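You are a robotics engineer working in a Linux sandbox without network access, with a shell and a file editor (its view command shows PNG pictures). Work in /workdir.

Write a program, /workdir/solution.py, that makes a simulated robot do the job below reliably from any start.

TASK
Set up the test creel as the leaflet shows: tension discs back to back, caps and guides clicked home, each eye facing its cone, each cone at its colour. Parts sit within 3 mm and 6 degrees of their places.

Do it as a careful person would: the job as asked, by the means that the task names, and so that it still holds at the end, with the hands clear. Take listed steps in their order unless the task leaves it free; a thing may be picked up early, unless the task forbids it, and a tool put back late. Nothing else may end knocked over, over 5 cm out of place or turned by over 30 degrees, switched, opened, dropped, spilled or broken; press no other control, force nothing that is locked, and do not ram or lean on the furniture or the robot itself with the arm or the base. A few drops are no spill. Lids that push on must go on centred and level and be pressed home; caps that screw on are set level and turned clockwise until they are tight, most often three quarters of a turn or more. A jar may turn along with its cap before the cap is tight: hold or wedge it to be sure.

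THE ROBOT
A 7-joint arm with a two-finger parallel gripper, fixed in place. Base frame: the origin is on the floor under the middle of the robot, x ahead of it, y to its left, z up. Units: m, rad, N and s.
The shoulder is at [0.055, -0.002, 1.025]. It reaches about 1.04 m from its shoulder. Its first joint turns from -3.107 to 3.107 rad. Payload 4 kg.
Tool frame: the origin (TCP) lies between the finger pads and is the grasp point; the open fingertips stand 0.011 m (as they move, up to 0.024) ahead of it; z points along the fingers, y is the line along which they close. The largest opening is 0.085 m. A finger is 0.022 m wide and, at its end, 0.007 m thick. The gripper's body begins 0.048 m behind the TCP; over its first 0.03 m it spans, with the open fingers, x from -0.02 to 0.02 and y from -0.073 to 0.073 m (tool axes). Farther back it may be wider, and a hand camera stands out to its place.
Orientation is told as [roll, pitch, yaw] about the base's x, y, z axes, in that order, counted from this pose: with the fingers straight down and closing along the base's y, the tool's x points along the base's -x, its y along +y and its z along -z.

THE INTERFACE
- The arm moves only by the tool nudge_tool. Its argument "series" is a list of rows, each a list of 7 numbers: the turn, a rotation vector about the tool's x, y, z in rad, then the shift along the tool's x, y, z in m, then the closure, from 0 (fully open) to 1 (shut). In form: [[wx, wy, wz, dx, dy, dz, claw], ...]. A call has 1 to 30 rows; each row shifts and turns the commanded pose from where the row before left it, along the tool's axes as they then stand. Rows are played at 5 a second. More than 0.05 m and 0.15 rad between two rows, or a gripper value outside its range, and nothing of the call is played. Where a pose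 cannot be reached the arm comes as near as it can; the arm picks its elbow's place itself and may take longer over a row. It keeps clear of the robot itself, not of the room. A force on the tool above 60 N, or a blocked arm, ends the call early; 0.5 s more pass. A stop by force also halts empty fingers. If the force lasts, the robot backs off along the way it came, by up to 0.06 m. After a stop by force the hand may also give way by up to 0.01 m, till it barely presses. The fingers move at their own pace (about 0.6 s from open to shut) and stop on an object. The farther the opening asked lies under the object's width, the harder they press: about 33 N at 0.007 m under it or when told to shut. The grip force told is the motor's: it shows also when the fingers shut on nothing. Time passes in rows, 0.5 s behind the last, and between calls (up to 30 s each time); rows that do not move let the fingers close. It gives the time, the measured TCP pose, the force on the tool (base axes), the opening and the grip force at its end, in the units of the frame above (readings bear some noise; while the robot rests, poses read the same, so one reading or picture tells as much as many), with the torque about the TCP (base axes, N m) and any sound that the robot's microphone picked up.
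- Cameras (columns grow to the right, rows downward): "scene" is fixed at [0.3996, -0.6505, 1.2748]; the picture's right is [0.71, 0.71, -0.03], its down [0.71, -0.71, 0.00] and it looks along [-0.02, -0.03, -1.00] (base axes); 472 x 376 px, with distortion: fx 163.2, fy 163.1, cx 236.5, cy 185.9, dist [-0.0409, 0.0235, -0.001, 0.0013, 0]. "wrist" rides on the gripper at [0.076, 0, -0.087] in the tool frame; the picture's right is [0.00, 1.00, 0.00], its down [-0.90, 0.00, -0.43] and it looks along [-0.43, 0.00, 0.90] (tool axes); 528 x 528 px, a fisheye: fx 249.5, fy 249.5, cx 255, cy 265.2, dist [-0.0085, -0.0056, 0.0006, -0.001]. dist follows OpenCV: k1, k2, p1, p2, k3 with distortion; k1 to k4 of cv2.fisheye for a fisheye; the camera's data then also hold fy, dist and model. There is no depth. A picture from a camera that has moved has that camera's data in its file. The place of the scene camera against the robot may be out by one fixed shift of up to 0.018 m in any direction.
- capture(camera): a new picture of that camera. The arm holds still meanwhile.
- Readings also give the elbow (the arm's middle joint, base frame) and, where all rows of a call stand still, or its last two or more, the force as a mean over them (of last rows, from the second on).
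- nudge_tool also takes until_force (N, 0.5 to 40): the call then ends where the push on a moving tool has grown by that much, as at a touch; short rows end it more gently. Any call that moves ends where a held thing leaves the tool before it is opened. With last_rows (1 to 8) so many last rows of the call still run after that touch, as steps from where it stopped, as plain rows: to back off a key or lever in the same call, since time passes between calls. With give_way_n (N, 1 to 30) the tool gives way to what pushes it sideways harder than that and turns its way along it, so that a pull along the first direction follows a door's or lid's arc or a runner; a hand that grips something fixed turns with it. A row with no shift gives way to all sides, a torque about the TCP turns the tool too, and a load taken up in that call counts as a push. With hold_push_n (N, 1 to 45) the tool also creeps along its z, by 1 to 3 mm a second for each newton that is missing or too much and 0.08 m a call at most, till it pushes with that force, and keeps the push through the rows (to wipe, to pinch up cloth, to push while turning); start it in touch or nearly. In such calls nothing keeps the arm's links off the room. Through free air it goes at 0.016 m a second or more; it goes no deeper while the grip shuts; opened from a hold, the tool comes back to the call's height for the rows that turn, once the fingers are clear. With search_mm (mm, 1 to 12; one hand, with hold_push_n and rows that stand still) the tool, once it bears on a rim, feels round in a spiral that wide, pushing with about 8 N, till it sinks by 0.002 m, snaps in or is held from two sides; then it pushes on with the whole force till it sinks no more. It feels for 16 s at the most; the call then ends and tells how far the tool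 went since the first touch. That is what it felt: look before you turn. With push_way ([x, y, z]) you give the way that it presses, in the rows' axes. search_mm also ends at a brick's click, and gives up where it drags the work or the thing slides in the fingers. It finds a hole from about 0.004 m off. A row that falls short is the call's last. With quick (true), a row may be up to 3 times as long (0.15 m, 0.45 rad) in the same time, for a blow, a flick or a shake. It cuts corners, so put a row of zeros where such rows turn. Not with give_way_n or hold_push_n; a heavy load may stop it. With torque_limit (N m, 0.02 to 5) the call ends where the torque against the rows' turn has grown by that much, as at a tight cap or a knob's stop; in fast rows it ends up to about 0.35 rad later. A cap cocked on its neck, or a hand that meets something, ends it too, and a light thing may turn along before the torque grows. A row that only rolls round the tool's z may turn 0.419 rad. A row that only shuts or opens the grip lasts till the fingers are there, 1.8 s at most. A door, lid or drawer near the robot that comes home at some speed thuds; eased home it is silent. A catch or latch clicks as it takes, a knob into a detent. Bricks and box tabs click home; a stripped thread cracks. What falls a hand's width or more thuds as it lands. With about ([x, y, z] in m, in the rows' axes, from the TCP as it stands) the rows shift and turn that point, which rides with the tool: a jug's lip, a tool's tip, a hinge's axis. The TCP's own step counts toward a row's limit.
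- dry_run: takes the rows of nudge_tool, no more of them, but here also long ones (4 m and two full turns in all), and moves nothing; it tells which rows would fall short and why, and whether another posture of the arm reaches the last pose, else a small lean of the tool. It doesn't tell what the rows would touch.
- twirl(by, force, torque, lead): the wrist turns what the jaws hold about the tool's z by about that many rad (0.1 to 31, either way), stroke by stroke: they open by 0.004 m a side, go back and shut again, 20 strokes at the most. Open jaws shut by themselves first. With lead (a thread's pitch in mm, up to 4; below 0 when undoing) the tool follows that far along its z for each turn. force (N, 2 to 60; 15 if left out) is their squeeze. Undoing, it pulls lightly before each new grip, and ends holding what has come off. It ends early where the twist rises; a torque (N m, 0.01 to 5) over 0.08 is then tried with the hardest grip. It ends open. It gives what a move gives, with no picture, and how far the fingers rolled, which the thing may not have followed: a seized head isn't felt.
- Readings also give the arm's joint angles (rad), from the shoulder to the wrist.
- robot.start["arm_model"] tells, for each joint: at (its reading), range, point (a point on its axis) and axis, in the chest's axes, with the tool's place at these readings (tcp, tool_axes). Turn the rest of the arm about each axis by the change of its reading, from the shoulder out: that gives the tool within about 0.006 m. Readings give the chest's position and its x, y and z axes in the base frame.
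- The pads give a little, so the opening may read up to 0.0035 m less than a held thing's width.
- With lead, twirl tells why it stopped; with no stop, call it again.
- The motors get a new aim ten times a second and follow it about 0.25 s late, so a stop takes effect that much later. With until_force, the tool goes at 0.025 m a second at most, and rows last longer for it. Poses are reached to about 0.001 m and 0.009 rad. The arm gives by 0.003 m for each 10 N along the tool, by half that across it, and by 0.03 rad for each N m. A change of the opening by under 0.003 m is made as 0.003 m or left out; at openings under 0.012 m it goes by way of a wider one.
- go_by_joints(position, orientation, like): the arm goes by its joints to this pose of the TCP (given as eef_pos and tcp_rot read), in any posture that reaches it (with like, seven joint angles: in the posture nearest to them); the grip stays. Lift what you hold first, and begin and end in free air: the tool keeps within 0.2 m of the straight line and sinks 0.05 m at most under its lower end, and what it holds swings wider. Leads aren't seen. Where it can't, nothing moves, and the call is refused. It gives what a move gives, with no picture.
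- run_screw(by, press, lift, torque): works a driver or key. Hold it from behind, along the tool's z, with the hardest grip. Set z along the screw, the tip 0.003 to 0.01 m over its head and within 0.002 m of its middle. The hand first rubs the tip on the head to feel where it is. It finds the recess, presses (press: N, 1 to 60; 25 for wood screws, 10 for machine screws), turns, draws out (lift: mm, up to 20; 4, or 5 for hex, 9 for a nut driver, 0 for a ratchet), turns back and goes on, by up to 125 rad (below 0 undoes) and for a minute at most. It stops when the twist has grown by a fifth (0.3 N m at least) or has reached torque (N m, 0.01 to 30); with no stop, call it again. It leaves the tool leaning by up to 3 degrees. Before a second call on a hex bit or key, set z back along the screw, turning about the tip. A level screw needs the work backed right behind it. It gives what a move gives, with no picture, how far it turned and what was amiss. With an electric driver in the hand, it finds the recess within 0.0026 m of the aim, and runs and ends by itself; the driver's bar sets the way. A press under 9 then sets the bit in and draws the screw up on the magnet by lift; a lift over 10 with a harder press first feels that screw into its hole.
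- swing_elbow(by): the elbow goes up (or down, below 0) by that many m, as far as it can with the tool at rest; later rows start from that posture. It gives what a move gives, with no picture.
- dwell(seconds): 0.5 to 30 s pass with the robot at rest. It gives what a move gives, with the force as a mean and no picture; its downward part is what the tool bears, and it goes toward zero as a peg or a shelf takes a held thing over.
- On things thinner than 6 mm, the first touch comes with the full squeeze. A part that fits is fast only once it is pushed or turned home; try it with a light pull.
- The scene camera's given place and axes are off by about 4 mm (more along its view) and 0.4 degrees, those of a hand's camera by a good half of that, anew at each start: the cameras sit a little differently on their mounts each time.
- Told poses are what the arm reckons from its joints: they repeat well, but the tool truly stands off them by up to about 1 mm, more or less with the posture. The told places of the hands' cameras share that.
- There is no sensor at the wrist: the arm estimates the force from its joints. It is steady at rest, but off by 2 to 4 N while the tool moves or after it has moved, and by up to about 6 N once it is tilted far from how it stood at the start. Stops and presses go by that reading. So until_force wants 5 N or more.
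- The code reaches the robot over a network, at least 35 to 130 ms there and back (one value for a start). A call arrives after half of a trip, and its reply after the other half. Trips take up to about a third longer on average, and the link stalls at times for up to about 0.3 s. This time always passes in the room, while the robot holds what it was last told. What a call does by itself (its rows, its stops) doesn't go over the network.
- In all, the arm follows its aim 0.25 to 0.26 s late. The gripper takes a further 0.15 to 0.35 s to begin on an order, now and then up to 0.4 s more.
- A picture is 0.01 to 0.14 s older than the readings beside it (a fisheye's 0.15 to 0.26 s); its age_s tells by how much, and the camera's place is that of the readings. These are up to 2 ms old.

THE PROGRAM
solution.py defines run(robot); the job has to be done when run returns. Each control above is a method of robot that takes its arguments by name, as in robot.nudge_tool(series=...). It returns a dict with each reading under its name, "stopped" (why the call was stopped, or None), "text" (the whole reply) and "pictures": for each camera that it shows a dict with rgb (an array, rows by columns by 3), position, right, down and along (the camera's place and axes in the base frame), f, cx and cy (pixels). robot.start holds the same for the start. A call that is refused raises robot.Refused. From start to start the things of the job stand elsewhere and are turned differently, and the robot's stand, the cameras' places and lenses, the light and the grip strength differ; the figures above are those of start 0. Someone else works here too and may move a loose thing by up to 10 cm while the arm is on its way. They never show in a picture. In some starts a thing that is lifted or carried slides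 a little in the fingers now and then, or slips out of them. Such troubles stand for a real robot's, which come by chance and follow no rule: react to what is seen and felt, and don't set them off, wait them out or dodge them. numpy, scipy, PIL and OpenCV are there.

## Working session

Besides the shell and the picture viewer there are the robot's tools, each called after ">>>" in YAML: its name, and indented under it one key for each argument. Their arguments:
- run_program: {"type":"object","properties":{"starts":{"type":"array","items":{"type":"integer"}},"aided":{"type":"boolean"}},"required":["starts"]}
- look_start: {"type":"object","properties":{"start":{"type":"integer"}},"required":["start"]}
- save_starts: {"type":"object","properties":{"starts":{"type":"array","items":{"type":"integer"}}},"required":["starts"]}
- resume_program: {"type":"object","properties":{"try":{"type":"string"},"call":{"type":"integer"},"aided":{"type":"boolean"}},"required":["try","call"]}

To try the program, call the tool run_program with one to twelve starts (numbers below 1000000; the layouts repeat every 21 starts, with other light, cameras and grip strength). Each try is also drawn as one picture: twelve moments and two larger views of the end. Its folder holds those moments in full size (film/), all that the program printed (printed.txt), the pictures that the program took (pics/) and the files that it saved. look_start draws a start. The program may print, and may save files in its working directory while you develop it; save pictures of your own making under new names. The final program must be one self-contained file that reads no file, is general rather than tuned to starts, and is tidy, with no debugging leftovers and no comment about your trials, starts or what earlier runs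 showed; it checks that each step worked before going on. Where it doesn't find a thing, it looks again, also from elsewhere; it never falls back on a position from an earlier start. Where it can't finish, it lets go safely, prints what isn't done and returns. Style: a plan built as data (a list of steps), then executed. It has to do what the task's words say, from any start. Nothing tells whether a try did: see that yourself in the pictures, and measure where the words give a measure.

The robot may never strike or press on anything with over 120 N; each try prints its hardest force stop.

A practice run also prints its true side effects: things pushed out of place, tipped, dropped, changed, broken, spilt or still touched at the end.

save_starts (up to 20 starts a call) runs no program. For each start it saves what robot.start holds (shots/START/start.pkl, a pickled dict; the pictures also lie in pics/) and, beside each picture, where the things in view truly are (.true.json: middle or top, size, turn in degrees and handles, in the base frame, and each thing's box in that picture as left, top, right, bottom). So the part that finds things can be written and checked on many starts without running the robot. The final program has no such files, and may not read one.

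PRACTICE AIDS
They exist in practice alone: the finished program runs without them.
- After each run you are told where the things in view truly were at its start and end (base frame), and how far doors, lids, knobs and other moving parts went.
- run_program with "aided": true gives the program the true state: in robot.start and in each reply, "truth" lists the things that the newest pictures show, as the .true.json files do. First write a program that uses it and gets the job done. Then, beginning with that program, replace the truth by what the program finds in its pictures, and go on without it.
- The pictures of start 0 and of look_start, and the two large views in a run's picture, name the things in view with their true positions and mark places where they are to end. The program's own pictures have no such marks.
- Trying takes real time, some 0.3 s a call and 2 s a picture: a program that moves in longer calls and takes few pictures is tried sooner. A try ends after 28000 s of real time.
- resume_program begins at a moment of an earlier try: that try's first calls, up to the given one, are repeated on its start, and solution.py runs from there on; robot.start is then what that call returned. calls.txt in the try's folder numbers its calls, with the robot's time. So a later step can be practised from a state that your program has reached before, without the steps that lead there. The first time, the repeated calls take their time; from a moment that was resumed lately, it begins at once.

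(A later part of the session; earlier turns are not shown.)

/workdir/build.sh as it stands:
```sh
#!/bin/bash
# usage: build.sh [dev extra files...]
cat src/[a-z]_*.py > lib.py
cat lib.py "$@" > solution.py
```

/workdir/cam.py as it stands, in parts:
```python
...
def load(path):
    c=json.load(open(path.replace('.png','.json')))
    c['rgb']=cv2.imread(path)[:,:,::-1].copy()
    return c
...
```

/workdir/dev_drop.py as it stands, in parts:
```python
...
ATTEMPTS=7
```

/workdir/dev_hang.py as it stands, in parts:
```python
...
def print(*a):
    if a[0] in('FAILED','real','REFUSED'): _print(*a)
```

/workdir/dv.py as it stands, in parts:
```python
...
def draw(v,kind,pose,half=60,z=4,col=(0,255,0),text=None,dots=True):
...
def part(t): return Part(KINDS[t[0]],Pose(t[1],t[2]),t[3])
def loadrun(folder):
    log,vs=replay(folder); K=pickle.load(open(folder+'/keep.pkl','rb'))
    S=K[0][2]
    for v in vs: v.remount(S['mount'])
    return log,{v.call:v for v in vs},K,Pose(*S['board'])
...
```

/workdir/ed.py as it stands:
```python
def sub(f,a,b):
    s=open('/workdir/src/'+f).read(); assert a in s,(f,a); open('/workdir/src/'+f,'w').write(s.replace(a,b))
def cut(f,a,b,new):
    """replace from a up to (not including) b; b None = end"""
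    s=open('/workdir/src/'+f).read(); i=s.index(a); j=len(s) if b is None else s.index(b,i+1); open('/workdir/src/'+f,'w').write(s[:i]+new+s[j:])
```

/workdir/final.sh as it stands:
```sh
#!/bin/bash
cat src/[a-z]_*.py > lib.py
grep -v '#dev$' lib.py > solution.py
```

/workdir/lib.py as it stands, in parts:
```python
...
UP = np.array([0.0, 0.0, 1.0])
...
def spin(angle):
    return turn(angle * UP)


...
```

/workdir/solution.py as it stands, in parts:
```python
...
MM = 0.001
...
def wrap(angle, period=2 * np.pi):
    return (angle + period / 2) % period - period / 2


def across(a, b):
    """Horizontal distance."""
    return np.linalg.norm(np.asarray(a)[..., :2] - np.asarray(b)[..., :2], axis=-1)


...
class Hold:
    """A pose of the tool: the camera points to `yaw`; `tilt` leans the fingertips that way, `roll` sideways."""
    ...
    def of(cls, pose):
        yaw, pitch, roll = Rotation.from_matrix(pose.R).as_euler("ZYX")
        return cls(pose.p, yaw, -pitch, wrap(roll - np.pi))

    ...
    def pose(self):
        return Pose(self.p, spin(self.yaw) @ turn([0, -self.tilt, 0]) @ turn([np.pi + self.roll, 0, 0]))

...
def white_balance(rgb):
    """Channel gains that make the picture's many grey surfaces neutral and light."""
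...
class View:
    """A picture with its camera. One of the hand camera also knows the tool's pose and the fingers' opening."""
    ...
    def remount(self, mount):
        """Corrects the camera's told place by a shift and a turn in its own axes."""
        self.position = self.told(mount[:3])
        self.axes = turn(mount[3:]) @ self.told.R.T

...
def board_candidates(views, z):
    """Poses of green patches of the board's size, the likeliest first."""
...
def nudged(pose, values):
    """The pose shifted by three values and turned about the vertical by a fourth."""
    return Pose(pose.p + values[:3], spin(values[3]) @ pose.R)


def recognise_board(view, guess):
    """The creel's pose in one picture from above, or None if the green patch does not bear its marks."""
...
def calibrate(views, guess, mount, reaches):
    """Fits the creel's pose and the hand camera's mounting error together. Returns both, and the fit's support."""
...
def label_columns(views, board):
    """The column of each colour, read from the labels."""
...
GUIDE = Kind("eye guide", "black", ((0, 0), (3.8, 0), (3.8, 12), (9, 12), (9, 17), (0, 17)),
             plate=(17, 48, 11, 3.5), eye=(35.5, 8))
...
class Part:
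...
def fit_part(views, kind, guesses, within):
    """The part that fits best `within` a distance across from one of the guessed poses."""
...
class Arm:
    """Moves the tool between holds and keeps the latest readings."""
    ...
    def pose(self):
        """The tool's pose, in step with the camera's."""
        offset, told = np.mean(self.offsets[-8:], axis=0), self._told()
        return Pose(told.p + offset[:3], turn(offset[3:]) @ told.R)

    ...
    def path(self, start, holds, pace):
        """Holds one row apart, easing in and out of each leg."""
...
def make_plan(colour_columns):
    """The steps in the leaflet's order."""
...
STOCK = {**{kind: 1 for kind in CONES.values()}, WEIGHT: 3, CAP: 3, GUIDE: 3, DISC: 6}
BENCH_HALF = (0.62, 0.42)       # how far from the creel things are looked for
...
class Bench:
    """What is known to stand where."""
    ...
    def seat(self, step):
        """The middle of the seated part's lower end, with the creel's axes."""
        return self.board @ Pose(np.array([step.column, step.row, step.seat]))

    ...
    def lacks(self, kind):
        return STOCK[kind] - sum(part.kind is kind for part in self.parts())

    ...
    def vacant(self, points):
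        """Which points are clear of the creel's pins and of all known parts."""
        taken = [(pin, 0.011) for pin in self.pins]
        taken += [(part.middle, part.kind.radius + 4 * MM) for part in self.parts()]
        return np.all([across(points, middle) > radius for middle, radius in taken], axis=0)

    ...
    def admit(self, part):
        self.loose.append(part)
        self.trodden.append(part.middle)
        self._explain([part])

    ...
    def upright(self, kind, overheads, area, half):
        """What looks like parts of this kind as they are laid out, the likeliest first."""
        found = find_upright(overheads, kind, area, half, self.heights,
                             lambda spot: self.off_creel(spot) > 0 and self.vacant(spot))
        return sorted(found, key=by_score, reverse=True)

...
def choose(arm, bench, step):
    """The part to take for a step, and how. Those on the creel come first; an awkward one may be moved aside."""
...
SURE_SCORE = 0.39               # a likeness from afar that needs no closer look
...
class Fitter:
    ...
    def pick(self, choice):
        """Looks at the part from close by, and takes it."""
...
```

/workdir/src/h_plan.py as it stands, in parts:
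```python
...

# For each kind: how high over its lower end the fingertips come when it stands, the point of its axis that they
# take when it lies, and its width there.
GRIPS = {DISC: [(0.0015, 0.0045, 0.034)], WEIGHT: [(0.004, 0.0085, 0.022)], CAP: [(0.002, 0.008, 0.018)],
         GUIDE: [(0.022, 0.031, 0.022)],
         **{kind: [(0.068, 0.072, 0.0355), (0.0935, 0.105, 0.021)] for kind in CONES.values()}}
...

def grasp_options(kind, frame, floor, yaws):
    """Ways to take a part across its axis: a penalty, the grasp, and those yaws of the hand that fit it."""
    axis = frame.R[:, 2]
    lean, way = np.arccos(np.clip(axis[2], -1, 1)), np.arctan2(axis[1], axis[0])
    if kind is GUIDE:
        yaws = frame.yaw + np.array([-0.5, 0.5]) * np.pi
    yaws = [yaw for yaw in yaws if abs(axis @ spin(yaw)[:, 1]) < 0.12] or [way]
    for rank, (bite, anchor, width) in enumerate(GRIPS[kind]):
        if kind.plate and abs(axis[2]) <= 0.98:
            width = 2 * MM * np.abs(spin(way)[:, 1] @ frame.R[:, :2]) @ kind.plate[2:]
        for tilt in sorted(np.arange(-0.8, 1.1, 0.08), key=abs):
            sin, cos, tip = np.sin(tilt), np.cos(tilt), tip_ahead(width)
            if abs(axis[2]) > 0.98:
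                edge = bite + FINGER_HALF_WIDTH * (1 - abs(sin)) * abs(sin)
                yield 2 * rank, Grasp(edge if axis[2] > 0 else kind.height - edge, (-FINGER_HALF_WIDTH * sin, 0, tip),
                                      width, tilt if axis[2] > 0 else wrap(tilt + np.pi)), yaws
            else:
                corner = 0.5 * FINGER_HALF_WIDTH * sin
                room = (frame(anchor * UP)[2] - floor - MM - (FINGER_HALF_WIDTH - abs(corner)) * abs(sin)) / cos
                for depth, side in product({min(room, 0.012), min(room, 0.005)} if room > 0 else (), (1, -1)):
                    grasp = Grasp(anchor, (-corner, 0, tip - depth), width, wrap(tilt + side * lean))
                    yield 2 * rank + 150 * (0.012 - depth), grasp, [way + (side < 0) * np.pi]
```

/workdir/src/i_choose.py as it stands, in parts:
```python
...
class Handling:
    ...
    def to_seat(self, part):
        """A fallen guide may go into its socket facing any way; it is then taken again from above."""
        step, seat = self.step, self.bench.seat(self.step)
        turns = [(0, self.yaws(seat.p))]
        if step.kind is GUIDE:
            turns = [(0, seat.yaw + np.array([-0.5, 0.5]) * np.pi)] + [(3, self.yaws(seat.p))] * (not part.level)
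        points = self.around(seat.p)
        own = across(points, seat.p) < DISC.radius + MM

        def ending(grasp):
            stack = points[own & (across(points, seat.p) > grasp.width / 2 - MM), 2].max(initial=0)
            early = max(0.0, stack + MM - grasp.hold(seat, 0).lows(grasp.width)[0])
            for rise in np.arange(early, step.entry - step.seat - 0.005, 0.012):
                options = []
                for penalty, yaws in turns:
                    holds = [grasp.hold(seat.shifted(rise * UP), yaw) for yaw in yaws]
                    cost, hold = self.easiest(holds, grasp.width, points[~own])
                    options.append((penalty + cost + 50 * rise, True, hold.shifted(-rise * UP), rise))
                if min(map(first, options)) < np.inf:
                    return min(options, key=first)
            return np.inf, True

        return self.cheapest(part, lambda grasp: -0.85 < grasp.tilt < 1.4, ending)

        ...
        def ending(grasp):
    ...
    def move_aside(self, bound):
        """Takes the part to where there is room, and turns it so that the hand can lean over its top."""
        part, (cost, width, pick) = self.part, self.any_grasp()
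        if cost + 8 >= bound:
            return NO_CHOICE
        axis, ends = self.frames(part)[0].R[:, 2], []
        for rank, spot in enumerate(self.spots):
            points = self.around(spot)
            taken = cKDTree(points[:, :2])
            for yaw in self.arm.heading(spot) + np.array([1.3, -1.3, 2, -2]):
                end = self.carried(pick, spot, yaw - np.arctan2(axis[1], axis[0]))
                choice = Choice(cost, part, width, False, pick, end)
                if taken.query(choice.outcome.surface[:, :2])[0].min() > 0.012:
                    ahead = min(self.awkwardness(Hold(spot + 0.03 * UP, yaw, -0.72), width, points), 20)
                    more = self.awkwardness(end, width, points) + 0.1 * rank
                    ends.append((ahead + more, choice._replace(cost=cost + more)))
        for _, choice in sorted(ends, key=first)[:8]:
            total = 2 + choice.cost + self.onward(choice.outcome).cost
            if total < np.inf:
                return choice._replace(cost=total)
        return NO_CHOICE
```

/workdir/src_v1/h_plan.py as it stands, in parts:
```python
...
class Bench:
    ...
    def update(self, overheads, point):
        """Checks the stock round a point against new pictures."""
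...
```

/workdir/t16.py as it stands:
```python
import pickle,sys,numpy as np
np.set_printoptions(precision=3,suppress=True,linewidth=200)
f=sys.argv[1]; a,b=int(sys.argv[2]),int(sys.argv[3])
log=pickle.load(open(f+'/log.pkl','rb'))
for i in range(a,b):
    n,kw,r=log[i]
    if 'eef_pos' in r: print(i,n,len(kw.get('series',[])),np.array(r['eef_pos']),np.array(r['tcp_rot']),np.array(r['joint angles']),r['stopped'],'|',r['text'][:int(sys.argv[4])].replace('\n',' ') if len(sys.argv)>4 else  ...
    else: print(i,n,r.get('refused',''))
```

View /workdir/grip34.png

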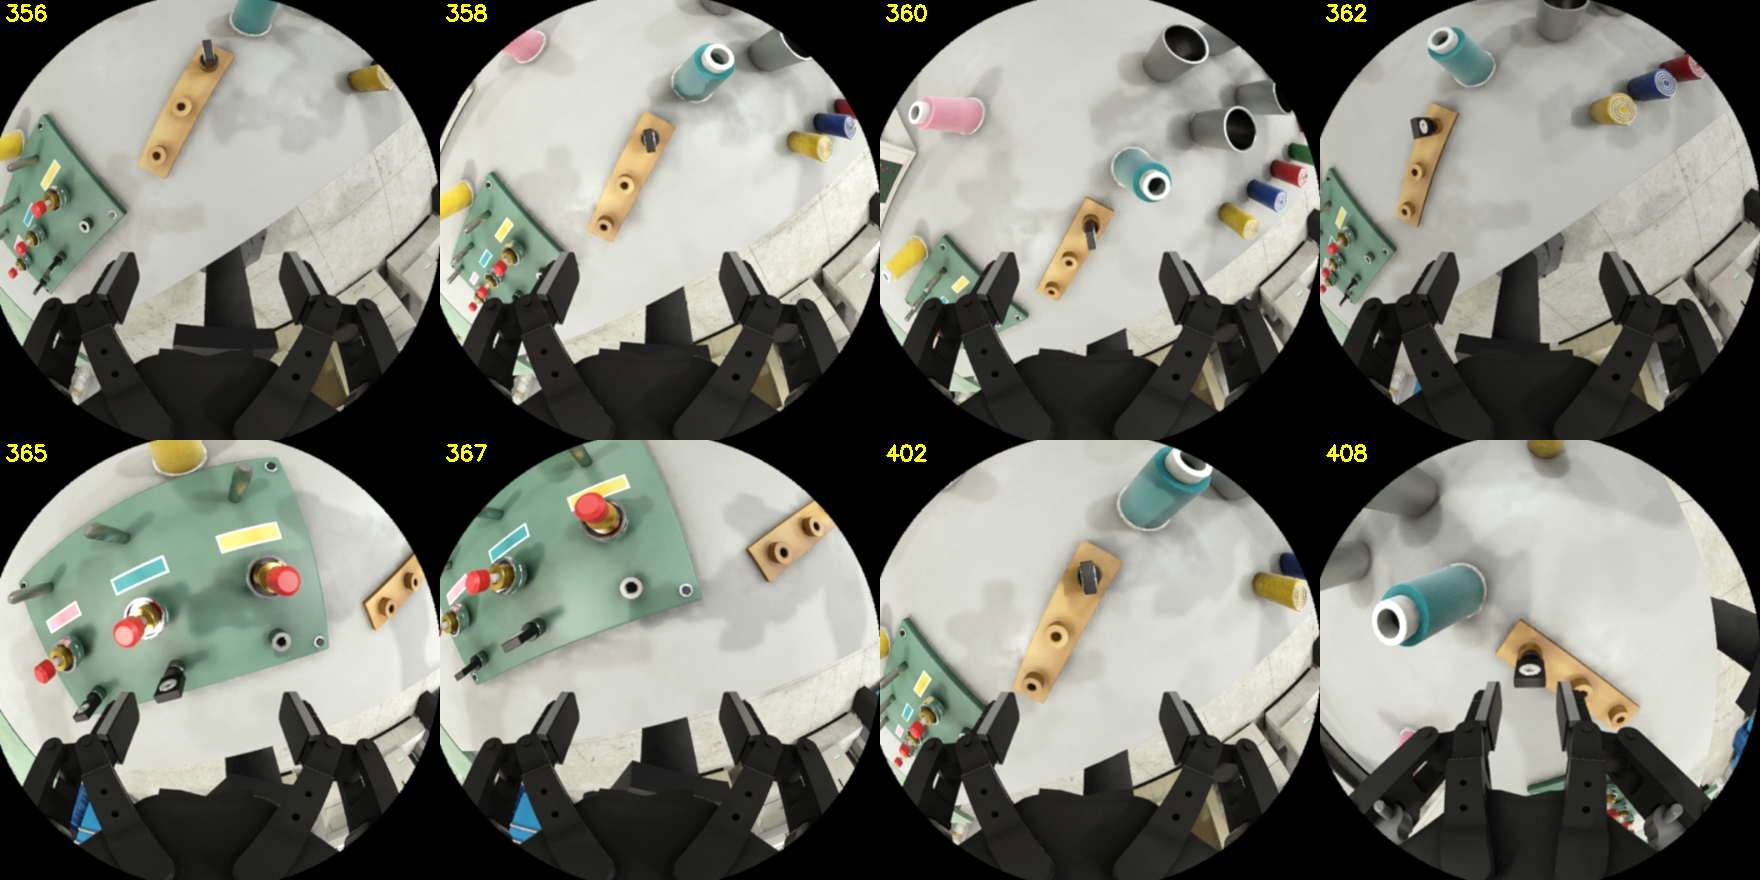

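```bash
cd /workdir && cat > t29.py <<'EOF'
import glob,json,os,cv2,numpy as np
from solution import *
f='runs/024_start34'
files=sorted(glob.glob(f+'/pics/*_wrist.png'),key=lambda s:int(os.path.basename(s).split('_')[0]))
caps=[int(l.split()[0]) for l in open(f+'/calls.txt') if 'capture' in l]; M=dict(zip(caps,files[1:]))
def pic(s):
    p=json.load(open(s[:-4]+'.json')); p['rgb']=cv2.imread(s)[:,:,::-1].copy(); return p
g=white_balance(pic(files[1])['rgb']); vs=[View(pic(s),g,0.085) for s in files[1:31]]
B,m=next(filter(None,(recognise_board(vs[0],c) for c in board_candidates(vs[:1],.754)))),np.zeros(6)
for n in (2,3,4): B,m,su=calibrate(vs[:n],B,m,(9,5,2.5,1.5))
B,m,su=calibrate([v for v in vs if np.linalg.norm(v.position-B.p)<.38],B,m,(3,2,1.5))
for v in vs: v.remount(m)
b=Bench(B,vs[4:])
for k in STOCK:
    for p in b.upright(k,b.at_first,b.top,BENCH_HALF):
        if k is GUIDE: print(np.round(p.middle*1e3),round(np.degrees(p.pose.yaw)),round(p.score,2))
        if p.score>=SURE_SCORE and b.lacks(k) and b.vacant(p.middle): b.admit(p)
v=View(pic(M[347]),g,0.034,m); print('hand yaw',np.degrees(Hold.of(v.tool).yaw))
p=min(b.loose,key=lambda p:across(p.middle,v.tool.p))
for d in range(-90,91,15):
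    q=fit_part([v],GUIDE,[nudged(p.pose,[0,0,0,np.radians(d)])],5*MM); print(d,round(np.degrees(q.pose.yaw)),round(q.score,2),np.round(1e3*(q.middle-p.middle),1),end='; ')
cv2.imwrite('grip34b.png',cv2.imread(M[347]))
EOF
python t29.py
```

```text
[ 138. -638.  773.] 69 0.57
[ 160. -583.  773.] 68 0.55
[ 182. -527.  774.] 68 0.53
[ 514. -634.  773.] 39 0.22
[ 452. -697.  773.] 102 0.22
[   5. -888.  773.] 56 0.18
[  24. -753.  774.] 128 0.15
[ 641. -555.  774.] 86 0.15
[ 704. -506.  773.] 137 0.14
[ 551. -191.  774.] 2 0.14
[  63. -832.  774.] 78 0.11
[431.   5. 774.] 70 0.1
[ 355. -134.  774.] 58 0.09
[ -70. -710.  773.] 54 0.09
[285. -61. 774.] 151 0.08
[ -54. -821.  774.] 99 0.07
[649. -15. 774.] 135 0.07
[ 572. -337.  774.] 91 0.07
[ 247. -252.  774.] 49 0.07
[ 436. -193.  774.] 133 0.07
[ 173. -310.  774.] 93 0.06
[ 301. -197.  774.] 44 0.06
[398. -91. 774.] 47 0.05
[438. -43. 774.] 92 0.05
[ 151. -341.  774.] 45 0.05
[  30. -868.  774.] -4 0.05
[  56. -351.  774.] 23 0.05
[  59. -892.  774.] 138 0.04
[ 532. -139.  774.] 20 0.04
[ -23. -806.  774.] 77 0.04
[ 589. -577.  773.] 45 0.04
[581. -44. 774.] 164 0.04
[  90. -343.  774.] 84 0.04
[ 517. -700.  774.] 40 0.03
hand yaw -74.94188124271919
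-90 -18 0.15 [-0.5  0.2 -0. ]; -75 -5 0.22 [-1.4  0.9 -0. ]; -60 15 0.18 [-2.3  0.8 -0. ]; -45 18 0.22 [ 3.6 -5.3 -0. ]; -30 37 0.31 [-0.1  1.2 -0. ]; -15 67 0.66 [ 0.3  1.1 -0. ]; 0 70 0.64 [ 0.3  1.  -0. ]; 15 78 0.55 [-0.7  0.9  0. ]; 30 97 0.22 [4.3 4.5 0. ]; 45 113 0.3 [-0.4  1.   0. ]; 60 131 0.15 [-0.6  1.   0. ]; 75 141 0.23 [-1.1  0.6 -0. ]; 90 163 0.17 [-0.5  0.2 -0. ]; 
```

View /workdir/grip34b.png

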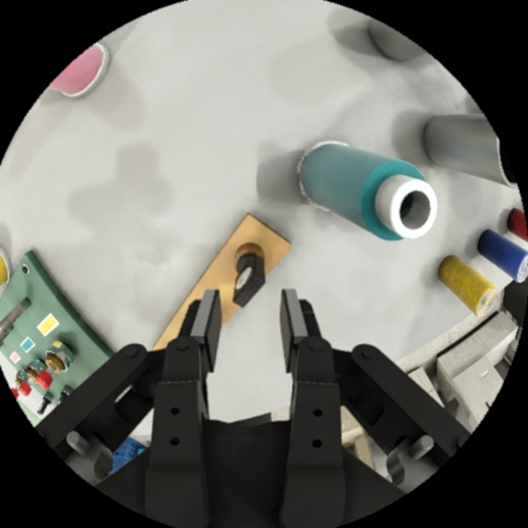

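```bash
cd /workdir && cp solution.py solution_12of12.py && cat > t30.py <<'EOF'
import glob,json,os,cv2,numpy as np,pickle,sys,importlib
S=importlib.import_module(sys.argv[1]); globals().update({k:v for k,v in vars(S).items() if k[0]!='_'})
for f in sys.argv[2:]:
    files=sorted(glob.glob(f+'/pics/*_wrist.png'),key=lambda s:int(os.path.basename(s).split('_')[0]))
    def pic(s):
        p=json.load(open(s[:-4]+'.json')); p['rgb']=cv2.imread(s)[:,:,::-1].copy(); return p
    g=white_balance(pic(files[1])['rgb']); vs=[View(pic(s),g,0.085) for s in files[1:31]]
    B,m=next(filter(None,(recognise_board(vs[0],c) for c in board_candidates(vs[:1],.754)))),np.zeros(6)
    for n in (2,3,4): B,m,su=calibrate(vs[:n],B,m,(9,5,2.5,1.5))
    B,m,su=calibrate([v for v in vs if np.linalg.norm(v.position-B.p)<.38],B,m,(3,2,1.5))
    for v in vs: v.remount(m)
    b=Bench(B,vs[4:])
    for k in STOCK:
        for p in b.upright(k,b.at_first,b.top,BENCH_HALF):
            if p.score>=SURE_SCORE and b.lacks(k) and b.vacant(p.middle): b.admit(p)
    arm=Arm.__new__(Arm); arm.shoulder=np.array([0,0,1.025]); o=[]
    for s in make_plan(label_columns(vs[:4],B)):
        try: c=choose(arm,b,s)
        except Lost: o.append('none'); continue
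        b.loose.remove(c.part); b.seated[s]=Part(s.kind,b.seat(s))
        o.append('%s%.0f'%('' if c.direct else 'ASIDE',c.cost)+('(w%.0f y%.0f)'%(c.width*1e3,np.degrees(wrap(c.pick.yaw))) if s.kind is GUIDE else ''))
    print(f[-7:],*o,flush=True)
EOF
python t30.py solution runs/024_start34
```

```text
start34 0 0 0 0 0 2 1 2 7 0 0 ASIDE7 2(w22 y-22) 2(w22 y-22) ASIDE4(w19 y-75) 1 1 3
```

```bash
cd /workdir && python - <<'EOF'
from ed import *
sub('h_plan.py','GUIDE: [(0.022, 0.031, 0.022)],','GUIDE: [(0.022, 0.031, 0.022), (0.022, 0.031, 0.008)],')
sub('h_plan.py','''# For each kind: how high over its lower end the fingertips come when it stands, the point of its axis that they
# take when it lies, and its width there.''','''# The grips for each kind, the best first: how high over its lower end the fingertips come when it stands, the point
# of its axis that they take when it lies, and its width there.''')
sub('h_plan.py','''def grasp_options(''','''def square_yaws(frame, width):
    """The yaws in which the hand has a guide's plate by its edges or, if that is the width, by its faces."""
    return frame.yaw + np.array([0, np.pi]) - np.pi / 2 * (width > GUIDE.radius)


def grasp_options(''')
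sub('h_plan.py','''    if kind is GUIDE:
        yaws = frame.yaw + np.array([-0.5, 0.5]) * np.pi
    yaws = [yaw for yaw in yaws if abs(axis @ spin(yaw)[:, 1]) < 0.12] or [way]
    for rank, (bite, anchor, width) in enumerate(GRIPS[kind]):
''','''    for rank, (bite, anchor, width) in enumerate(GRIPS[kind]):
        fitting = square_yaws(frame, width) if kind.plate else yaws
        fitting = [yaw for yaw in fitting if abs(axis @ spin(yaw)[:, 1]) < 0.12] or [way]
''')
sub('h_plan.py','wrap(tilt + np.pi)), yaws','wrap(tilt + np.pi)), fitting')
sub('i_choose.py','''        turns = [(0, self.yaws(seat.p))]
        if step.kind is GUIDE:
            turns = [(0, seat.yaw + np.array([-0.5, 0.5]) * np.pi)] + [(3, self.yaws(seat.p))] * (not part.level)
''','')
sub('i_choose.py','''        def ending(grasp):
            stack =''','''        def ending(grasp):
            turns = [(0, self.yaws(seat.p))]
            if step.kind is GUIDE:
                turns = [(0, square_yaws(seat, grasp.width))] + [(3, self.yaws(seat.p))] * (not part.level)
            stack =''')
sub('i_choose.py','''        if cost + 8 >= bound:
''','''        topples = part.kind is GUIDE and part.level
        if cost + (30 if topples else 8) >= bound:
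''')
EOF
./final.sh; python lint.py | grep -v '^unread'; (python t30.py solution runs/023_* > a.txt &  python t30.py solution runs/024_* > b.txt; wait); cat a.txt b.txt
```

```text
unused ['__matmul__', '__call__']
2013 lines
start21 0 0 0 1 0 2 0 0 0 0 0 1 2(w22 y-29) 0(w22 y-28) 0(w22 y-29) 2 3 2
start28 0 1 0 0 1 2 0 1 2 0 0 0 2(w22 y18) 2(w22 y19) 0(w22 y17) 1 1 2
start29 0 0 0 2 0 1 0 5 6 0 0 0 2(w22 y-47) 2(w22 y-47) 6(w8 y-137) 2 none 3
start30 0 0 0 0 0 1 0 0 1 0 0 0 2(w22 y-38) 2(w22 y-37) 1(w22 y-37) 1 3 4
start31 0 0 0 0 0 1 0 2 3 0 0 0 2(w22 y-15) 2(w22 y-14) 0(w22 y-15) 1 3 2
start32 0 0 0 0 0 1 0 1 1 0 0 0 2(w22 y-43) 2(w22 y-43) 0(w22 y-44) 2 3 2
start33 0 0 0 0 0 2 0 0 2 0 0 1 2(w22 y-33) 2(w22 y-33) 1(w22 y-33) 3 6 2
start34 0 0 0 0 0 2 1 2 7 0 0 ASIDE7 2(w22 y-22) 2(w22 y-22) 5(w8 y-111) 1 1 3
start35 0 1 0 0 1 1 0 0 1 0 0 0 2(w22 y-78) 2(w22 y-78) 2(w22 y-79) 1 5 4
start36 0 0 0 1 0 2 0 2 3 0 0 0 2(w22 y-53) 2(w22 y-53) 0(w22 y-54) 2 2 4
start37 0 0 0 0 1 2 1 2 2 0 1 1 2(w22 y-30) 2(w22 y-28) 0(w22 y-28) 1 4 2
start38 0 1 0 2 2 3 1 0 1 0 0 0 2(w22 y-36) 2(w22 y-36) 1(w22 y-35) 1 2 7
```

```bash
cd /workdir && python - <<'EOF'
from ed import *
sub('i_choose.py','''        topples = part.kind is GUIDE and part.level
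        if cost + (30 if topples else 8) >= bound:
''','''        least_gain = 30 if part.kind is GUIDE and part.level else 8        # a guide topples if stood on its pin
        if cost + least_gain >= bound:
''')
EOF
cat > dev_face.py <<'EOF'

DROP=dict(guide=.4); ATTEMPTS=12
GRIPS[GUIDE]=GRIPS[GUIDE][1:]
EOF
./build.sh dev_drop.py dev_face.py dev_rec.py; python -c "import solution"
```

```text
(no output)
```

>>> run_program:
  starts: [34,29,28,35]
  aided: true

```text
start 34: the program ran to its end; ended at 1434 s after 785 calls; force stops 0; side effects: none; picture: runs/025_start34/film.png
truly, at the start (base frame, m): tension disc middle [0.588, -0.032, 0.744], turned -130.0 degrees; tension disc middle [0.636, -0.082, 0.744], turned 12.0 degrees; tension weight middle [0.506, -0.241, 0.748], turned -46.0 degrees; pink sample cone middle [0.312, -0.763, 0.792], turned -143.0 degrees; tension disc middle [0.529, -0.127, 0.744], turned -117.0 degrees; tension disc middle [0.585, -0.34, 0.744], turned -144.0 degrees; tension weight middle [0.491, -0.499, 0.748], turned -96.0 degrees; teal sample cone middle [0.1, -0.711, 0.792], turned 40.0 degrees; tension disc middle [0.423, -0.199, 0.744], turned -142.0 degrees; tension disc middle [0.553, -0.204, 0.744], turned -124.0 degrees; tension weight middle [0.564, -0.504, 0.748], turned 144.0 degrees; yellow sample cone middle [0.447, -0.547, 0.792], turned 130.0 degrees; post cap middle [0.247, -0.481, 0.748], turned -158.0 degrees; eye guide middle [0.184, -0.527, 0.774], turned -112.0 degrees; post cap middle [0.131, -0.466, 0.748], turned -106.0 degrees; eye guide middle [0.161, -0.583, 0.774], turned -112.0 degrees
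truly, at the end (base frame, m): tension disc middle [0.399, -0.398, 0.767], turned -176.0 degrees; tension disc middle [0.469, -0.328, 0.776], turned -19.0 degrees; tension weight middle [0.398, -0.398, 0.781], turned -121.0 degrees; pink sample cone middle [0.522, -0.38, 0.806], turned -120.0 degrees; tension disc middle [0.469, -0.328, 0.767], turned -140.0 degrees; tension disc middle [0.328, -0.469, 0.776], turned 119.0 degrees; tension weight middle [0.327, -0.47, 0.781], turned -168.0 degrees; teal sample cone middle [0.45, -0.451, 0.806], turned 68.0 degrees; tension disc middle [0.399, -0.398, 0.776], turned -151.0 degrees; tension weight middle [0.469, -0.328, 0.781], turned 135.0 degrees; yellow sample cone middle [0.379, -0.522, 0.806], turned 125.0 degrees; post cap middle [0.327, -0.469, 0.811], turned 129.0 degrees; eye guide middle [0.286, -0.428, 0.78], turned -135.0 degrees; post cap middle [0.469, -0.327, 0.811], turned -63.0 degrees; eye guide middle [0.357, -0.357, 0.78], turned -135.0 degrees; post cap middle [0.398, -0.398, 0.811], turned -152.0 degrees
real 1496 cpu 274

start 29: the program ran to its end; ended at 1656 s after 891 calls; force stops 0; side effects: none; picture: runs/025_start29/film.png
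truly, at the start (base frame, m): tension disc middle [0.677, -0.038, 0.744], turned -135.0 degrees; tension disc middle [0.705, -0.202, 0.744], turned -117.0 degrees; tension weight middle [0.59, 0.015, 0.748], turned -86.0 degrees; pink sample cone middle [0.389, -0.755, 0.792], turned -115.0 degrees; tension disc middle [0.739, -0.145, 0.744], turned -121.0 degrees; tension disc middle [0.615, -0.105, 0.744], turned 89.0 degrees; teal sample cone middle [0.14, -0.68, 0.792], turned 40.0 degrees; tension disc middle [0.558, -0.164, 0.744], turned -167.0 degrees; tension disc middle [0.605, -0.273, 0.744], turned -147.0 degrees; tension weight middle [0.669, -0.361, 0.748], turned -93.0 degrees; yellow sample cone middle [0.364, -0.655, 0.792], turned -58.0 degrees; post cap middle [0.23, -0.433, 0.748], turned 75.0 degrees; eye guide middle [0.296, -0.545, 0.774], turned -137.0 degrees; post cap middle [0.122, -0.561, 0.748], turned 91.0 degrees; eye guide middle [0.252, -0.586, 0.774], turned -137.0 degrees; post cap middle [0.195, -0.532, 0.748], turned 107.0 degrees
truly, at the end (base frame, m): tension disc middle [0.54, -0.327, 0.776], turned -135.0 degrees; tension weight middle [0.539, -0.327, 0.781], turned -121.0 degrees; pink sample cone middle [0.591, -0.38, 0.806], turned -104.0 degrees; tension disc middle [0.469, -0.399, 0.776], turned 56.0 degrees; tension weight middle [0.398, -0.469, 0.781], turned -67.0 degrees; teal sample cone middle [0.521, -0.45, 0.806], turned 59.0 degrees; tension disc middle [0.54, -0.328, 0.767], turned 179.0 degrees; tension disc middle [0.398, -0.469, 0.776], turned 126.0 degrees; tension weight middle [0.469, -0.399, 0.781], turned -152.0 degrees; yellow sample cone middle [0.451, -0.522, 0.806], turned -47.0 degrees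; post cap middle [0.54, -0.327, 0.811], turned 110.0 degrees; eye guide middle [0.428, -0.357, 0.78], turned 45.0 degrees; post cap middle [0.398, -0.469, 0.812], turned 29.0 degrees; eye guide middle [0.499, -0.286, 0.78], turned 45.0 degrees; post cap middle [0.469, -0.398, 0.811], turned 129.0 degrees; eye guide middle [0.357, -0.428, 0.78], turned -135.0 degrees
real 1683 cpu 329

start 28: the program ran to its end; ended at 1038 s after 563 calls; force stops 0; side effects: none; picture: runs/025_start28/film.png
truly, at the start (base frame, m): tension disc middle [0.399, 0.343, 0.744], turned -87.0 degrees; tension disc middle [0.679, 0.394, 0.744], turned -175.0 degrees; tension weight middle [0.4, 0.451, 0.748], turned -112.0 degrees; pink sample cone middle [0.74, -0.19, 0.792], turned -2.0 degrees; tension disc middle [0.535, 0.335, 0.744], turned -89.0 degrees; tension disc middle [0.584, 0.389, 0.744], turned 167.0 degrees; tension weight middle [0.712, 0.306, 0.748], turned 33.0 degrees; teal sample cone middle [0.657, -0.255, 0.792], turned -110.0 degrees; tension disc middle [0.404, 0.246, 0.744], turned -68.0 degrees; tension disc middle [0.656, 0.337, 0.744], turned -89.0 degrees; tension weight middle [0.716, 0.183, 0.748], turned 13.0 degrees; yellow sample cone middle [0.737, -0.078, 0.792], turned -99.0 degrees; post cap middle [0.387, -0.057, 0.748], turned -154.0 degrees; eye guide middle [0.534, -0.165, 0.774], turned -70.0 degrees; post cap middle [0.455, -0.151, 0.748], turned -153.0 degrees; eye guide middle [0.554, -0.221, 0.774], turned -70.0 degrees
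truly, at the end (base frame, m): tension disc middle [0.563, 0.201, 0.767], turned -101.0 degrees; tension disc middle [0.564, 0.001, 0.776], turned 151.0 degrees; tension weight middle [0.563, 0.201, 0.781], turned -144.0 degrees; pink sample cone middle [0.637, 0.201, 0.806], turned 52.0 degrees; tension disc middle [0.562, 0.2, 0.776], turned 162.0 degrees; tension weight middle [0.563, 0.0, 0.781], turned 47.0 degrees; teal sample cone middle [0.637, 0.101, 0.806], turned -57.0 degrees; tension disc middle [0.563, 0.1, 0.767], turned -92.0 degrees; tension disc middle [0.564, 0.101, 0.776], turned -108.0 degrees; tension weight middle [0.563, 0.101, 0.781], turned -57.0 degrees; yellow sample cone middle [0.636, 0.001, 0.806], turned -92.0 degrees; post cap middle [0.563, 0.1, 0.811], turned -132.0 degrees; eye guide middle [0.505, 0.1, 0.78], turned 91.0 degrees; post cap middle [0.563, 0.2, 0.811], turned -119.0 degrees; eye guide middle [0.505, 0.2, 0.78], turned 90.0 degrees; post cap middle [0.563, 0.0, 0.811], turned 1.0 degrees
real 1112 cpu 220

start 35: the program ran to its end; ended at 985 s after 596 calls; force stops 0; side effects: none; picture: runs/025_start35/film.png
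truly, at the start (base frame, m): tension disc middle [0.642, -0.088, 0.744], turned -137.0 degrees; tension disc middle [0.715, -0.268, 0.744], turned -108.0 degrees; tension weight middle [0.417, -0.244, 0.748], turned -47.0 degrees; pink sample cone middle [0.463, -0.715, 0.792], turned -135.0 degrees; tension disc middle [0.525, -0.094, 0.744], turned -143.0 degrees; tension disc middle [0.609, -0.337, 0.744], turned -150.0 degrees; tension weight middle [0.633, -0.029, 0.748], turned 75.0 degrees; teal sample cone middle [0.291, -0.864, 0.792], turned 30.0 degrees; tension disc middle [0.555, -0.212, 0.744], turned -121.0 degrees; tension disc middle [0.565, -0.303, 0.744], turned 48.0 degrees; tension weight middle [0.494, -0.244, 0.748], turned -58.0 degrees; yellow sample cone middle [0.369, -0.639, 0.792], turned -68.0 degrees; post cap middle [0.259, -0.349, 0.748], turned 134.0 degrees; eye guide middle [0.271, -0.69, 0.774], turned -169.0 degrees; post cap middle [0.191, -0.517, 0.748], turned -50.0 degrees; eye guide middle [0.212, -0.701, 0.774], turned -169.0 degrees
truly, at the end (base frame, m): tension disc middle [0.504, -0.362, 0.776], turned -124.0 degrees; tension weight middle [0.434, -0.434, 0.781], turned -60.0 degrees; pink sample cone middle [0.556, -0.415, 0.806], turned -144.0 degrees; tension disc middle [0.505, -0.363, 0.767], turned -170.0 degrees; tension disc middle [0.433, -0.434, 0.776], turned 142.0 degrees; tension weight middle [0.504, -0.363, 0.781], turned 33.0 degrees; teal sample cone middle [0.485, -0.486, 0.806], turned 57.0 degrees; tension disc middle [0.363, -0.505, 0.776], turned -40.0 degrees; tension weight middle [0.363, -0.504, 0.781], turned -23.0 degrees; yellow sample cone middle [0.416, -0.557, 0.806], turned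 -61.0 degrees; post cap middle [0.433, -0.434, 0.811], turned 133.0 degrees; eye guide middle [0.463, -0.322, 0.78], turned 45.0 degrees; post cap middle [0.504, -0.363, 0.811], turned -5.0 degrees; eye guide middle [0.322, -0.463, 0.78], turned 45.0 degrees; post cap middle [0.363, -0.504, 0.811], turned 56.0 degrees; eye guide middle [0.392, -0.393, 0.78], turned 45.0 degrees
real 987 cpu 101
```

```bash
cd /workdir; python sm.py runs/025_* | cut -c1-620; for f in runs/025_*; do echo $f; sed -n '/== left guide/,/== yellow/p' $f/notes.txt | grep -E " (grip|thread|press|slide) " | cut -d' ' -f2,3,4,5 | tr '\n' ';' | cut -c1-700; echo; done
```

```text
# runs/025_start28
middle weight: 178NOTTHERE 200(174,-131,-5 0° .74|e1 0°) S3[0.1/0.1] sl-2(.46/.06) seat.42
left guide: SL5 sl6(.22/.43) 298slid 324(-262,261,5 56° .15|e221 0°) 335(-157,46,10 106° .15|e109 0°) 346(-157,-79,0 50° .19|e164 0°) 357(-321,21,19 0° .66|e1 0°) S3[-0.0/-0.0] sl12(.16/.21) seat.60
middle guide: sl12(.23/.24) D 390slip seat.64* seat.72
right guide: S10[1.0/1.0] SL16 sl15(0.05/.55) 422slid 448(-283,279,4 120° .15|e294 0°) 459(-158,67,6 76° .20|e158 0°) 470(-157,-41,7 72° .14|e193 0°) 481(-378,1,19 0° .67|e383 0°) S7[-0.0/-0.0] sl-2(.35/.31) seat.60
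# runs/025_start29
only 17
73(-431,45,37 0° .39|e1 0°)
left lower disc: 76NOTTHERE 98(353,182,-10 180° .65|e1 180°) S0[-0.0/-0.0] seat.38
right cap: 292slip 314(-255,123,-6 180° .82|e1 180°) M18[-0.7/0.8] Z 340(375,64,-4 91° .65|e1 89°) M11[0.0/0.0] 363(347,40,-6 0° .79|e1 0°) S0[-0.0/-0.0] seat.64 seat.63
left guide: SL14 sl13(.01/.48) 400slid 426(-124,3,17 104° .17|e107 0°) 437(-157,-55,-2 54° .21|e112 0°) 448(-230,240,-1 55° .19|e212 0°) 459(-346,33,19 0° .68|e1 0°) S4[-0.0/-0.0] sl7(.22/.32) 470slip 492(-22,152,-5 99° .58|e0 99°) S4[-0.0/-0.0] sl10(.17/.23) seat.48 seat.68
middle guide: sl-2(.26/.22) 527slip seat.11* 560(63,238,19 0° .16|e124 99°) 571(21,67,14 100° .41|e2 100°) S15[-0.6/1.2] 577NOGRIP seat.15* 610(74,246,4 46° .13|e135 99°) 621(22,66,14 100° .38|e2 100°) S15[-0.6/1.2] 627NOGRIP seat.14* 660(16,296,19 0° .13|e151 99°) 671(22,68,14 100° .44|e1 101°) S15[-0.4/1.4] Z seat.55* 698YAW S4[-0.0/-0.0] seat.41
right guide: M16[0.0/0.0] SL6 sl6(.19/.40) 728slid 754(-22,153,-5 99° .58|e1 99°) M16[0.0/0.0] 777(379,99,-6 99° .54|e283 0°) S11[-0.6/1.2] Z seat.62* 806YAW S7[-0.0/-0.0] seat.48
# runs/025_start34
right lower disc: 112NOTTHERE 134(204,181,-10 180° .67|e1 180°) S0[-0.0/-0.0] seat.23
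right upper disc: sl2(.39/.05) seat.24
left weight: sl-2(.54/.20) seat.54
right weight: sl17(.28/.47) 218slid 220slip 242(-6,-132,-5 0° .67|e1 0°) S5[-0.1/-0.1] seat.49
right cap: 321slip 343(24,111,-4 93° .67|e2 90°) M21[0.0/0.0] 366(379,100,-4 90° .67|e2 90°) S7[-0.4/1.2] Z seat.78*
left guide: feel20 sl11(0.03/.40) 413slid seat.00* 450(87,89,24 0° .51|e330 0°) S6[-0.0/-0.0] seat.59
middle guide: sl10(.20/.21) D 478slip seat.59* seat.65
right guide: sl11(.08/.24) 507slid 533(-124,244,-8 100° .13|e212 0°) 544(-76,12,17 53° .19|e95 0°) 555(-123,18,34 0° .03|e132 0°) 566(-243,71,19 0° .66|e1 0°) S3[-0.0/-0.0] SL10 sl10(.07/.54) 576slid 602(-152,285,9 0° .18|e234 0°) 613(-24,13,23 131° .18|e61 0°) 624(-21,73,33 0° .07|e24 0°) 635(-242,70,19 0° .63|e2 0°) S3[-0.0/-0.0] sl10(.02/.25) 642slid 668(-152,285,20 0° .19|e235 0°) 679(-78,11,11 77° .16|e99 0°) 690(-22,71,34 0° .08|e25 0°) 701(-242,69,19 0° .67|e1 0°) S3[-0.0/-0.0] sl12(.19/.21) seat.63 seat.63
# runs/025_start35
left upper disc: sl-2(.48/.05) seat.25
left cap: 218slip 240(-120,124,-6 0° .83|e1 0°) S0[-0.0/-0.0] seat.64
left guide: M9[0.3/0.3] sl2(.72/.51) D 315slip 337(-43,169,-6 97° .59|e2 99°) S12[0.9/-0.8] 339NOTTHERE 361(-43,169,-6 97° .57|e2 99°) S12[0.9/-0.8] Z seat.58* 390YAW S3[-0.0/-0.0] seat.53
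middle guide: M9[0.3/0.3] sl2(.73/.46) 437(379,99,10 0° .74|e2 0°) S4[-0.0/-0.0] 448slip 470(315,101,10 0° .75|e1 0°) S4[-0.0/-0.0] seat.54
right guide: M8[0.3/0.3] sl2(.69/.47) 513(380,99,9 0° .71|e1 0°) S4[-0.0/-0.0] seat.52
runs/025_start28
grip 7.90 38.00 [0.3;slide 6.00 0.22 0.43;grip 7.90 37.40 [0.1;slide 12.00 0.16 0.21;thread 0.37 1.20 [-0.1;press 25 [0.1 -0.8;grip 7.90 37.80 [0.3;slide 12.00 0.23 0.24;press 25 [0.2 0.3;grip 7.90 37.80 [-0.2;slide 15.00 -0.05 0.55;grip 7.90 37.80 [-0.4;slide -2.00 0.35 0.31;thread 0.42 1.16 [-1.0;press 25 [-0.3 0.1;

runs/025_start29
grip 8.10 42.90 [-0.6;slide 13.00 0.01 0.48;grip 8.10 42.90 [0.1;slide 7.00 0.22 0.32;grip 8.10 43.30 [-0.5;slide 10.00 0.17 0.23;thread 0.23 0.61 [-0.4;press 25 [-0.1 -0.2;press 25 [-0.1 -0.5;grip 8.10 43.00 [0.5;slide -2.00 0.26 0.22;grip 17.50 42.80 [0.6;grip 18.10 42.70 [0.1;grip 8.10 42.50 [0.6;slide 0.00 0.32 0.26;thread 0.87 2.20 [2.9;grip 8.10 43.50 [-0.3;slide -1.00 0.63 -0.01;thread 0.62 0.76 [0.1;press 25 [-0.3 -0.1;grip 21.90 43.20 [-0.1;slide 6.00 0.19 0.40;grip 21.90 43.00 [-0.1;slide 0.00 0.38 0.09;grip 21.90 42.20 [-0.1;slide 0.00 0.71 0.13;thread 0.68 0.62 [2.2;grip 8.10 42.90 [-0.1;slide -1.00 0.50 0.04;thread 0.53 0.80 [1.1;press 25 [0.7 0.8;

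runs/025_start34
grip 8.10 36.80 [0.1;slide -1.00 0.27 0.19;thread 8.72 17.99 [-3.0;slide 11.00 -0.03 0.40;grip 8.10 36.70 [0.5;slide 0.00 0.63 0.04;thread 0.33 1.69 [-1.0;press 25 [-0.4 -0.5;grip 8.10 36.90 [-0.4;slide 10.00 0.20 0.21;press 25 [-0.2 0.1;grip 8.10 36.10 [0.1;slide 11.00 0.08 0.24;grip 8.10 36.40 [0.1;slide 10.00 0.07 0.54;grip 8.10 36.90 [0.2;slide 10.00 0.02 0.25;grip 8.10 36.20 [-0.1;slide 12.00 0.19 0.21;thread 1.28 1.37 [0.0;press 25 [0.9 0.8;press 25 [-0.1 -1.2;

runs/025_start35
grip 22.40 34.60 [-0.4;slide 2.00 0.72 0.51;grip 22.00 35.10 [-0.6;slide 1.00 0.75 0.41;thread 0.16 1.61 [-1.2;grip 8.00 35.20 [0.4;slide 0.00 0.57 0.10;thread 0.58 1.72 [-0.7;press 25 [-0.6 -0.2;grip 22.40 35.10 [0.1;slide 2.00 0.73 0.46;grip 8.00 35.30 [-0.2;slide -1.00 0.55 0.05;grip 8.00 34.70 [-0.1;slide 1.00 0.51 0.04;thread 0.26 1.37 [-0.5;press 25 [0.5 0.9;grip 22.40 34.90 [0.6;slide 2.00 0.69 0.47;grip 8.00 35.20 [0.4;slide 0.00 0.61 0.05;thread 0.47 1.07 [-0.2;press 25 [0.3 0.8;
```

```bash
cd /workdir && awk '$1>=396 && $1<=416' runs/025_start34/notes.txt | cut -c1-130; python t16.py runs/025_start34 404 413 | cut -c1-200; cat > t31.py <<'EOF'
import sys,lib
from dv import *
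lib.note=lambda*a:None
T=[]
for f in ['runs/025_start34','runs/025_start28']:
    log,V,K,B=loadrun(f)
    for tag,i,d in K:
        if tag=='held' and d['part'][0]=='eye guide':
            p=part(d['part']); v=V[i]; pose=v.tool@p.pose
            t=log[i][2].get('truth',[]); t=t['things'] if isinstance(t,dict) else t
            m=pose(GUIDE.height/2*UP); t=min((x for x in t if 'guide' in x['name']),key=lambda x:np.linalg.norm(x['centre']-m),default=None)
            print(i,t and (np.round((t['centre']-m)*1e3,1),t.get('tilt')))
            T.append(draw(v,GUIDE,pose,half=55,z=3,text=str(i)))
T=T[:12]; T+=[T[0]*0]*(12-len(T))
cv2.imwrite('held.png',np.vstack([np.hstack(T[i:i+4]) for i in (0,4,8)])[:,:,::-1])
EOF
python t31.py
```

```text
396 seated [0.1 0.0 -0.7] -0.00 0.78 5 t 694.10
396 == left guide
396 choice True 3.26 tilt -0.00 -0.00 twist -0.51 1.44 w 8.00 early 0.00
398 seen [138.2 -638.2 773.5] 0.55 [0.9 -0.0 -0.0] 0.65 
402 grip 8.10 36.80 [0.1 -0.2 0.6]
404 slide -1.00 0.27 0.19
410 thread 8.72 17.99 [-3.0 0.1 3.1]
411 SEARCH [-19.4 5.9 18.5]
413 slide 11.00 -0.03 0.40
413 TROUBLE the part slid in the fingers
404 capture 
405 nudge_tool 30 [ 0.396 -0.286  0.82 ] [ 0.001  0.002 -2.355] [-1.157  0.728 -0.689  1.824  0.62   0.815  0.939] None | 
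406 nudge_tool 6 [ 0.418 -0.287  0.82 ] [-0.019 -0.021 -2.358] [-1.084  0.764 -0.67   1.733  0.609  0.89   0.922] None | 
407 nudge_tool 2 [ 0.418 -0.287  0.82 ] [-0.019 -0.021 -2.358] [-1.084  0.764 -0.67   1.733  0.609  0.89   0.923] None | 
408 nudge_tool 2 [ 0.419 -0.287  0.82 ] [-0.019 -0.021 -2.358] [-1.084  0.764 -0.67   1.733  0.609  0.89   0.923] None | 
409 nudge_tool 2 [ 0.419 -0.287  0.82 ] [-0.019 -0.021 -2.358] [-1.084  0.764 -0.67   1.733  0.609  0.89   0.923] None | 
410 nudge_tool 9 [ 0.419 -0.287  0.82 ] [-0.021 -0.021 -2.358] [-1.084  0.764 -0.668  1.733  0.607  0.888  0.925] stopped in row 3: the force on the tool changed by as much as was asked; the commanded
411 nudge_tool 4 [ 0.408 -0.281  0.82 ] [ 0.021 -0.012 -2.353] [-1.096  0.717 -0.654  1.822  0.62   0.798  0.908] None | 
412 nudge_tool 3 [ 0.408 -0.276  0.835] [-0.014  0.012 -2.351] [-1.133  0.712 -0.698  1.785  0.56   0.867  0.967] None | 
404 (array([ 22.7,  55.3, -20.4]), 0)
413 (array([-222.5, -251.4,  -39.5]), 0)
457 (array([-219.9, -244.6,  -24.1]), 0)
474 (array([ 1.3, -0.5,  1.1]), 0)
507 (array([ 0.6, -0.1,  0.2]), 0)
576 (array([ 1.1,  0.1, -8.7]), 0)
642 (array([0.9, 0.3, 1. ]), 0)
709 (array([ 0.7, -1.8, -0.2]), 0)
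298 (array([ 0.3, -1.6, -4.1]), 0)
364 (array([ 0.4, -1.7,  1.1]), 0)
386 (array([ 0.3, -2.3,  0.9]), 0)
422 (array([  0.3,  -0.9, -13.8]), 1)
490 (array([ 0.1, -1.6,  1.2]), 0)
```

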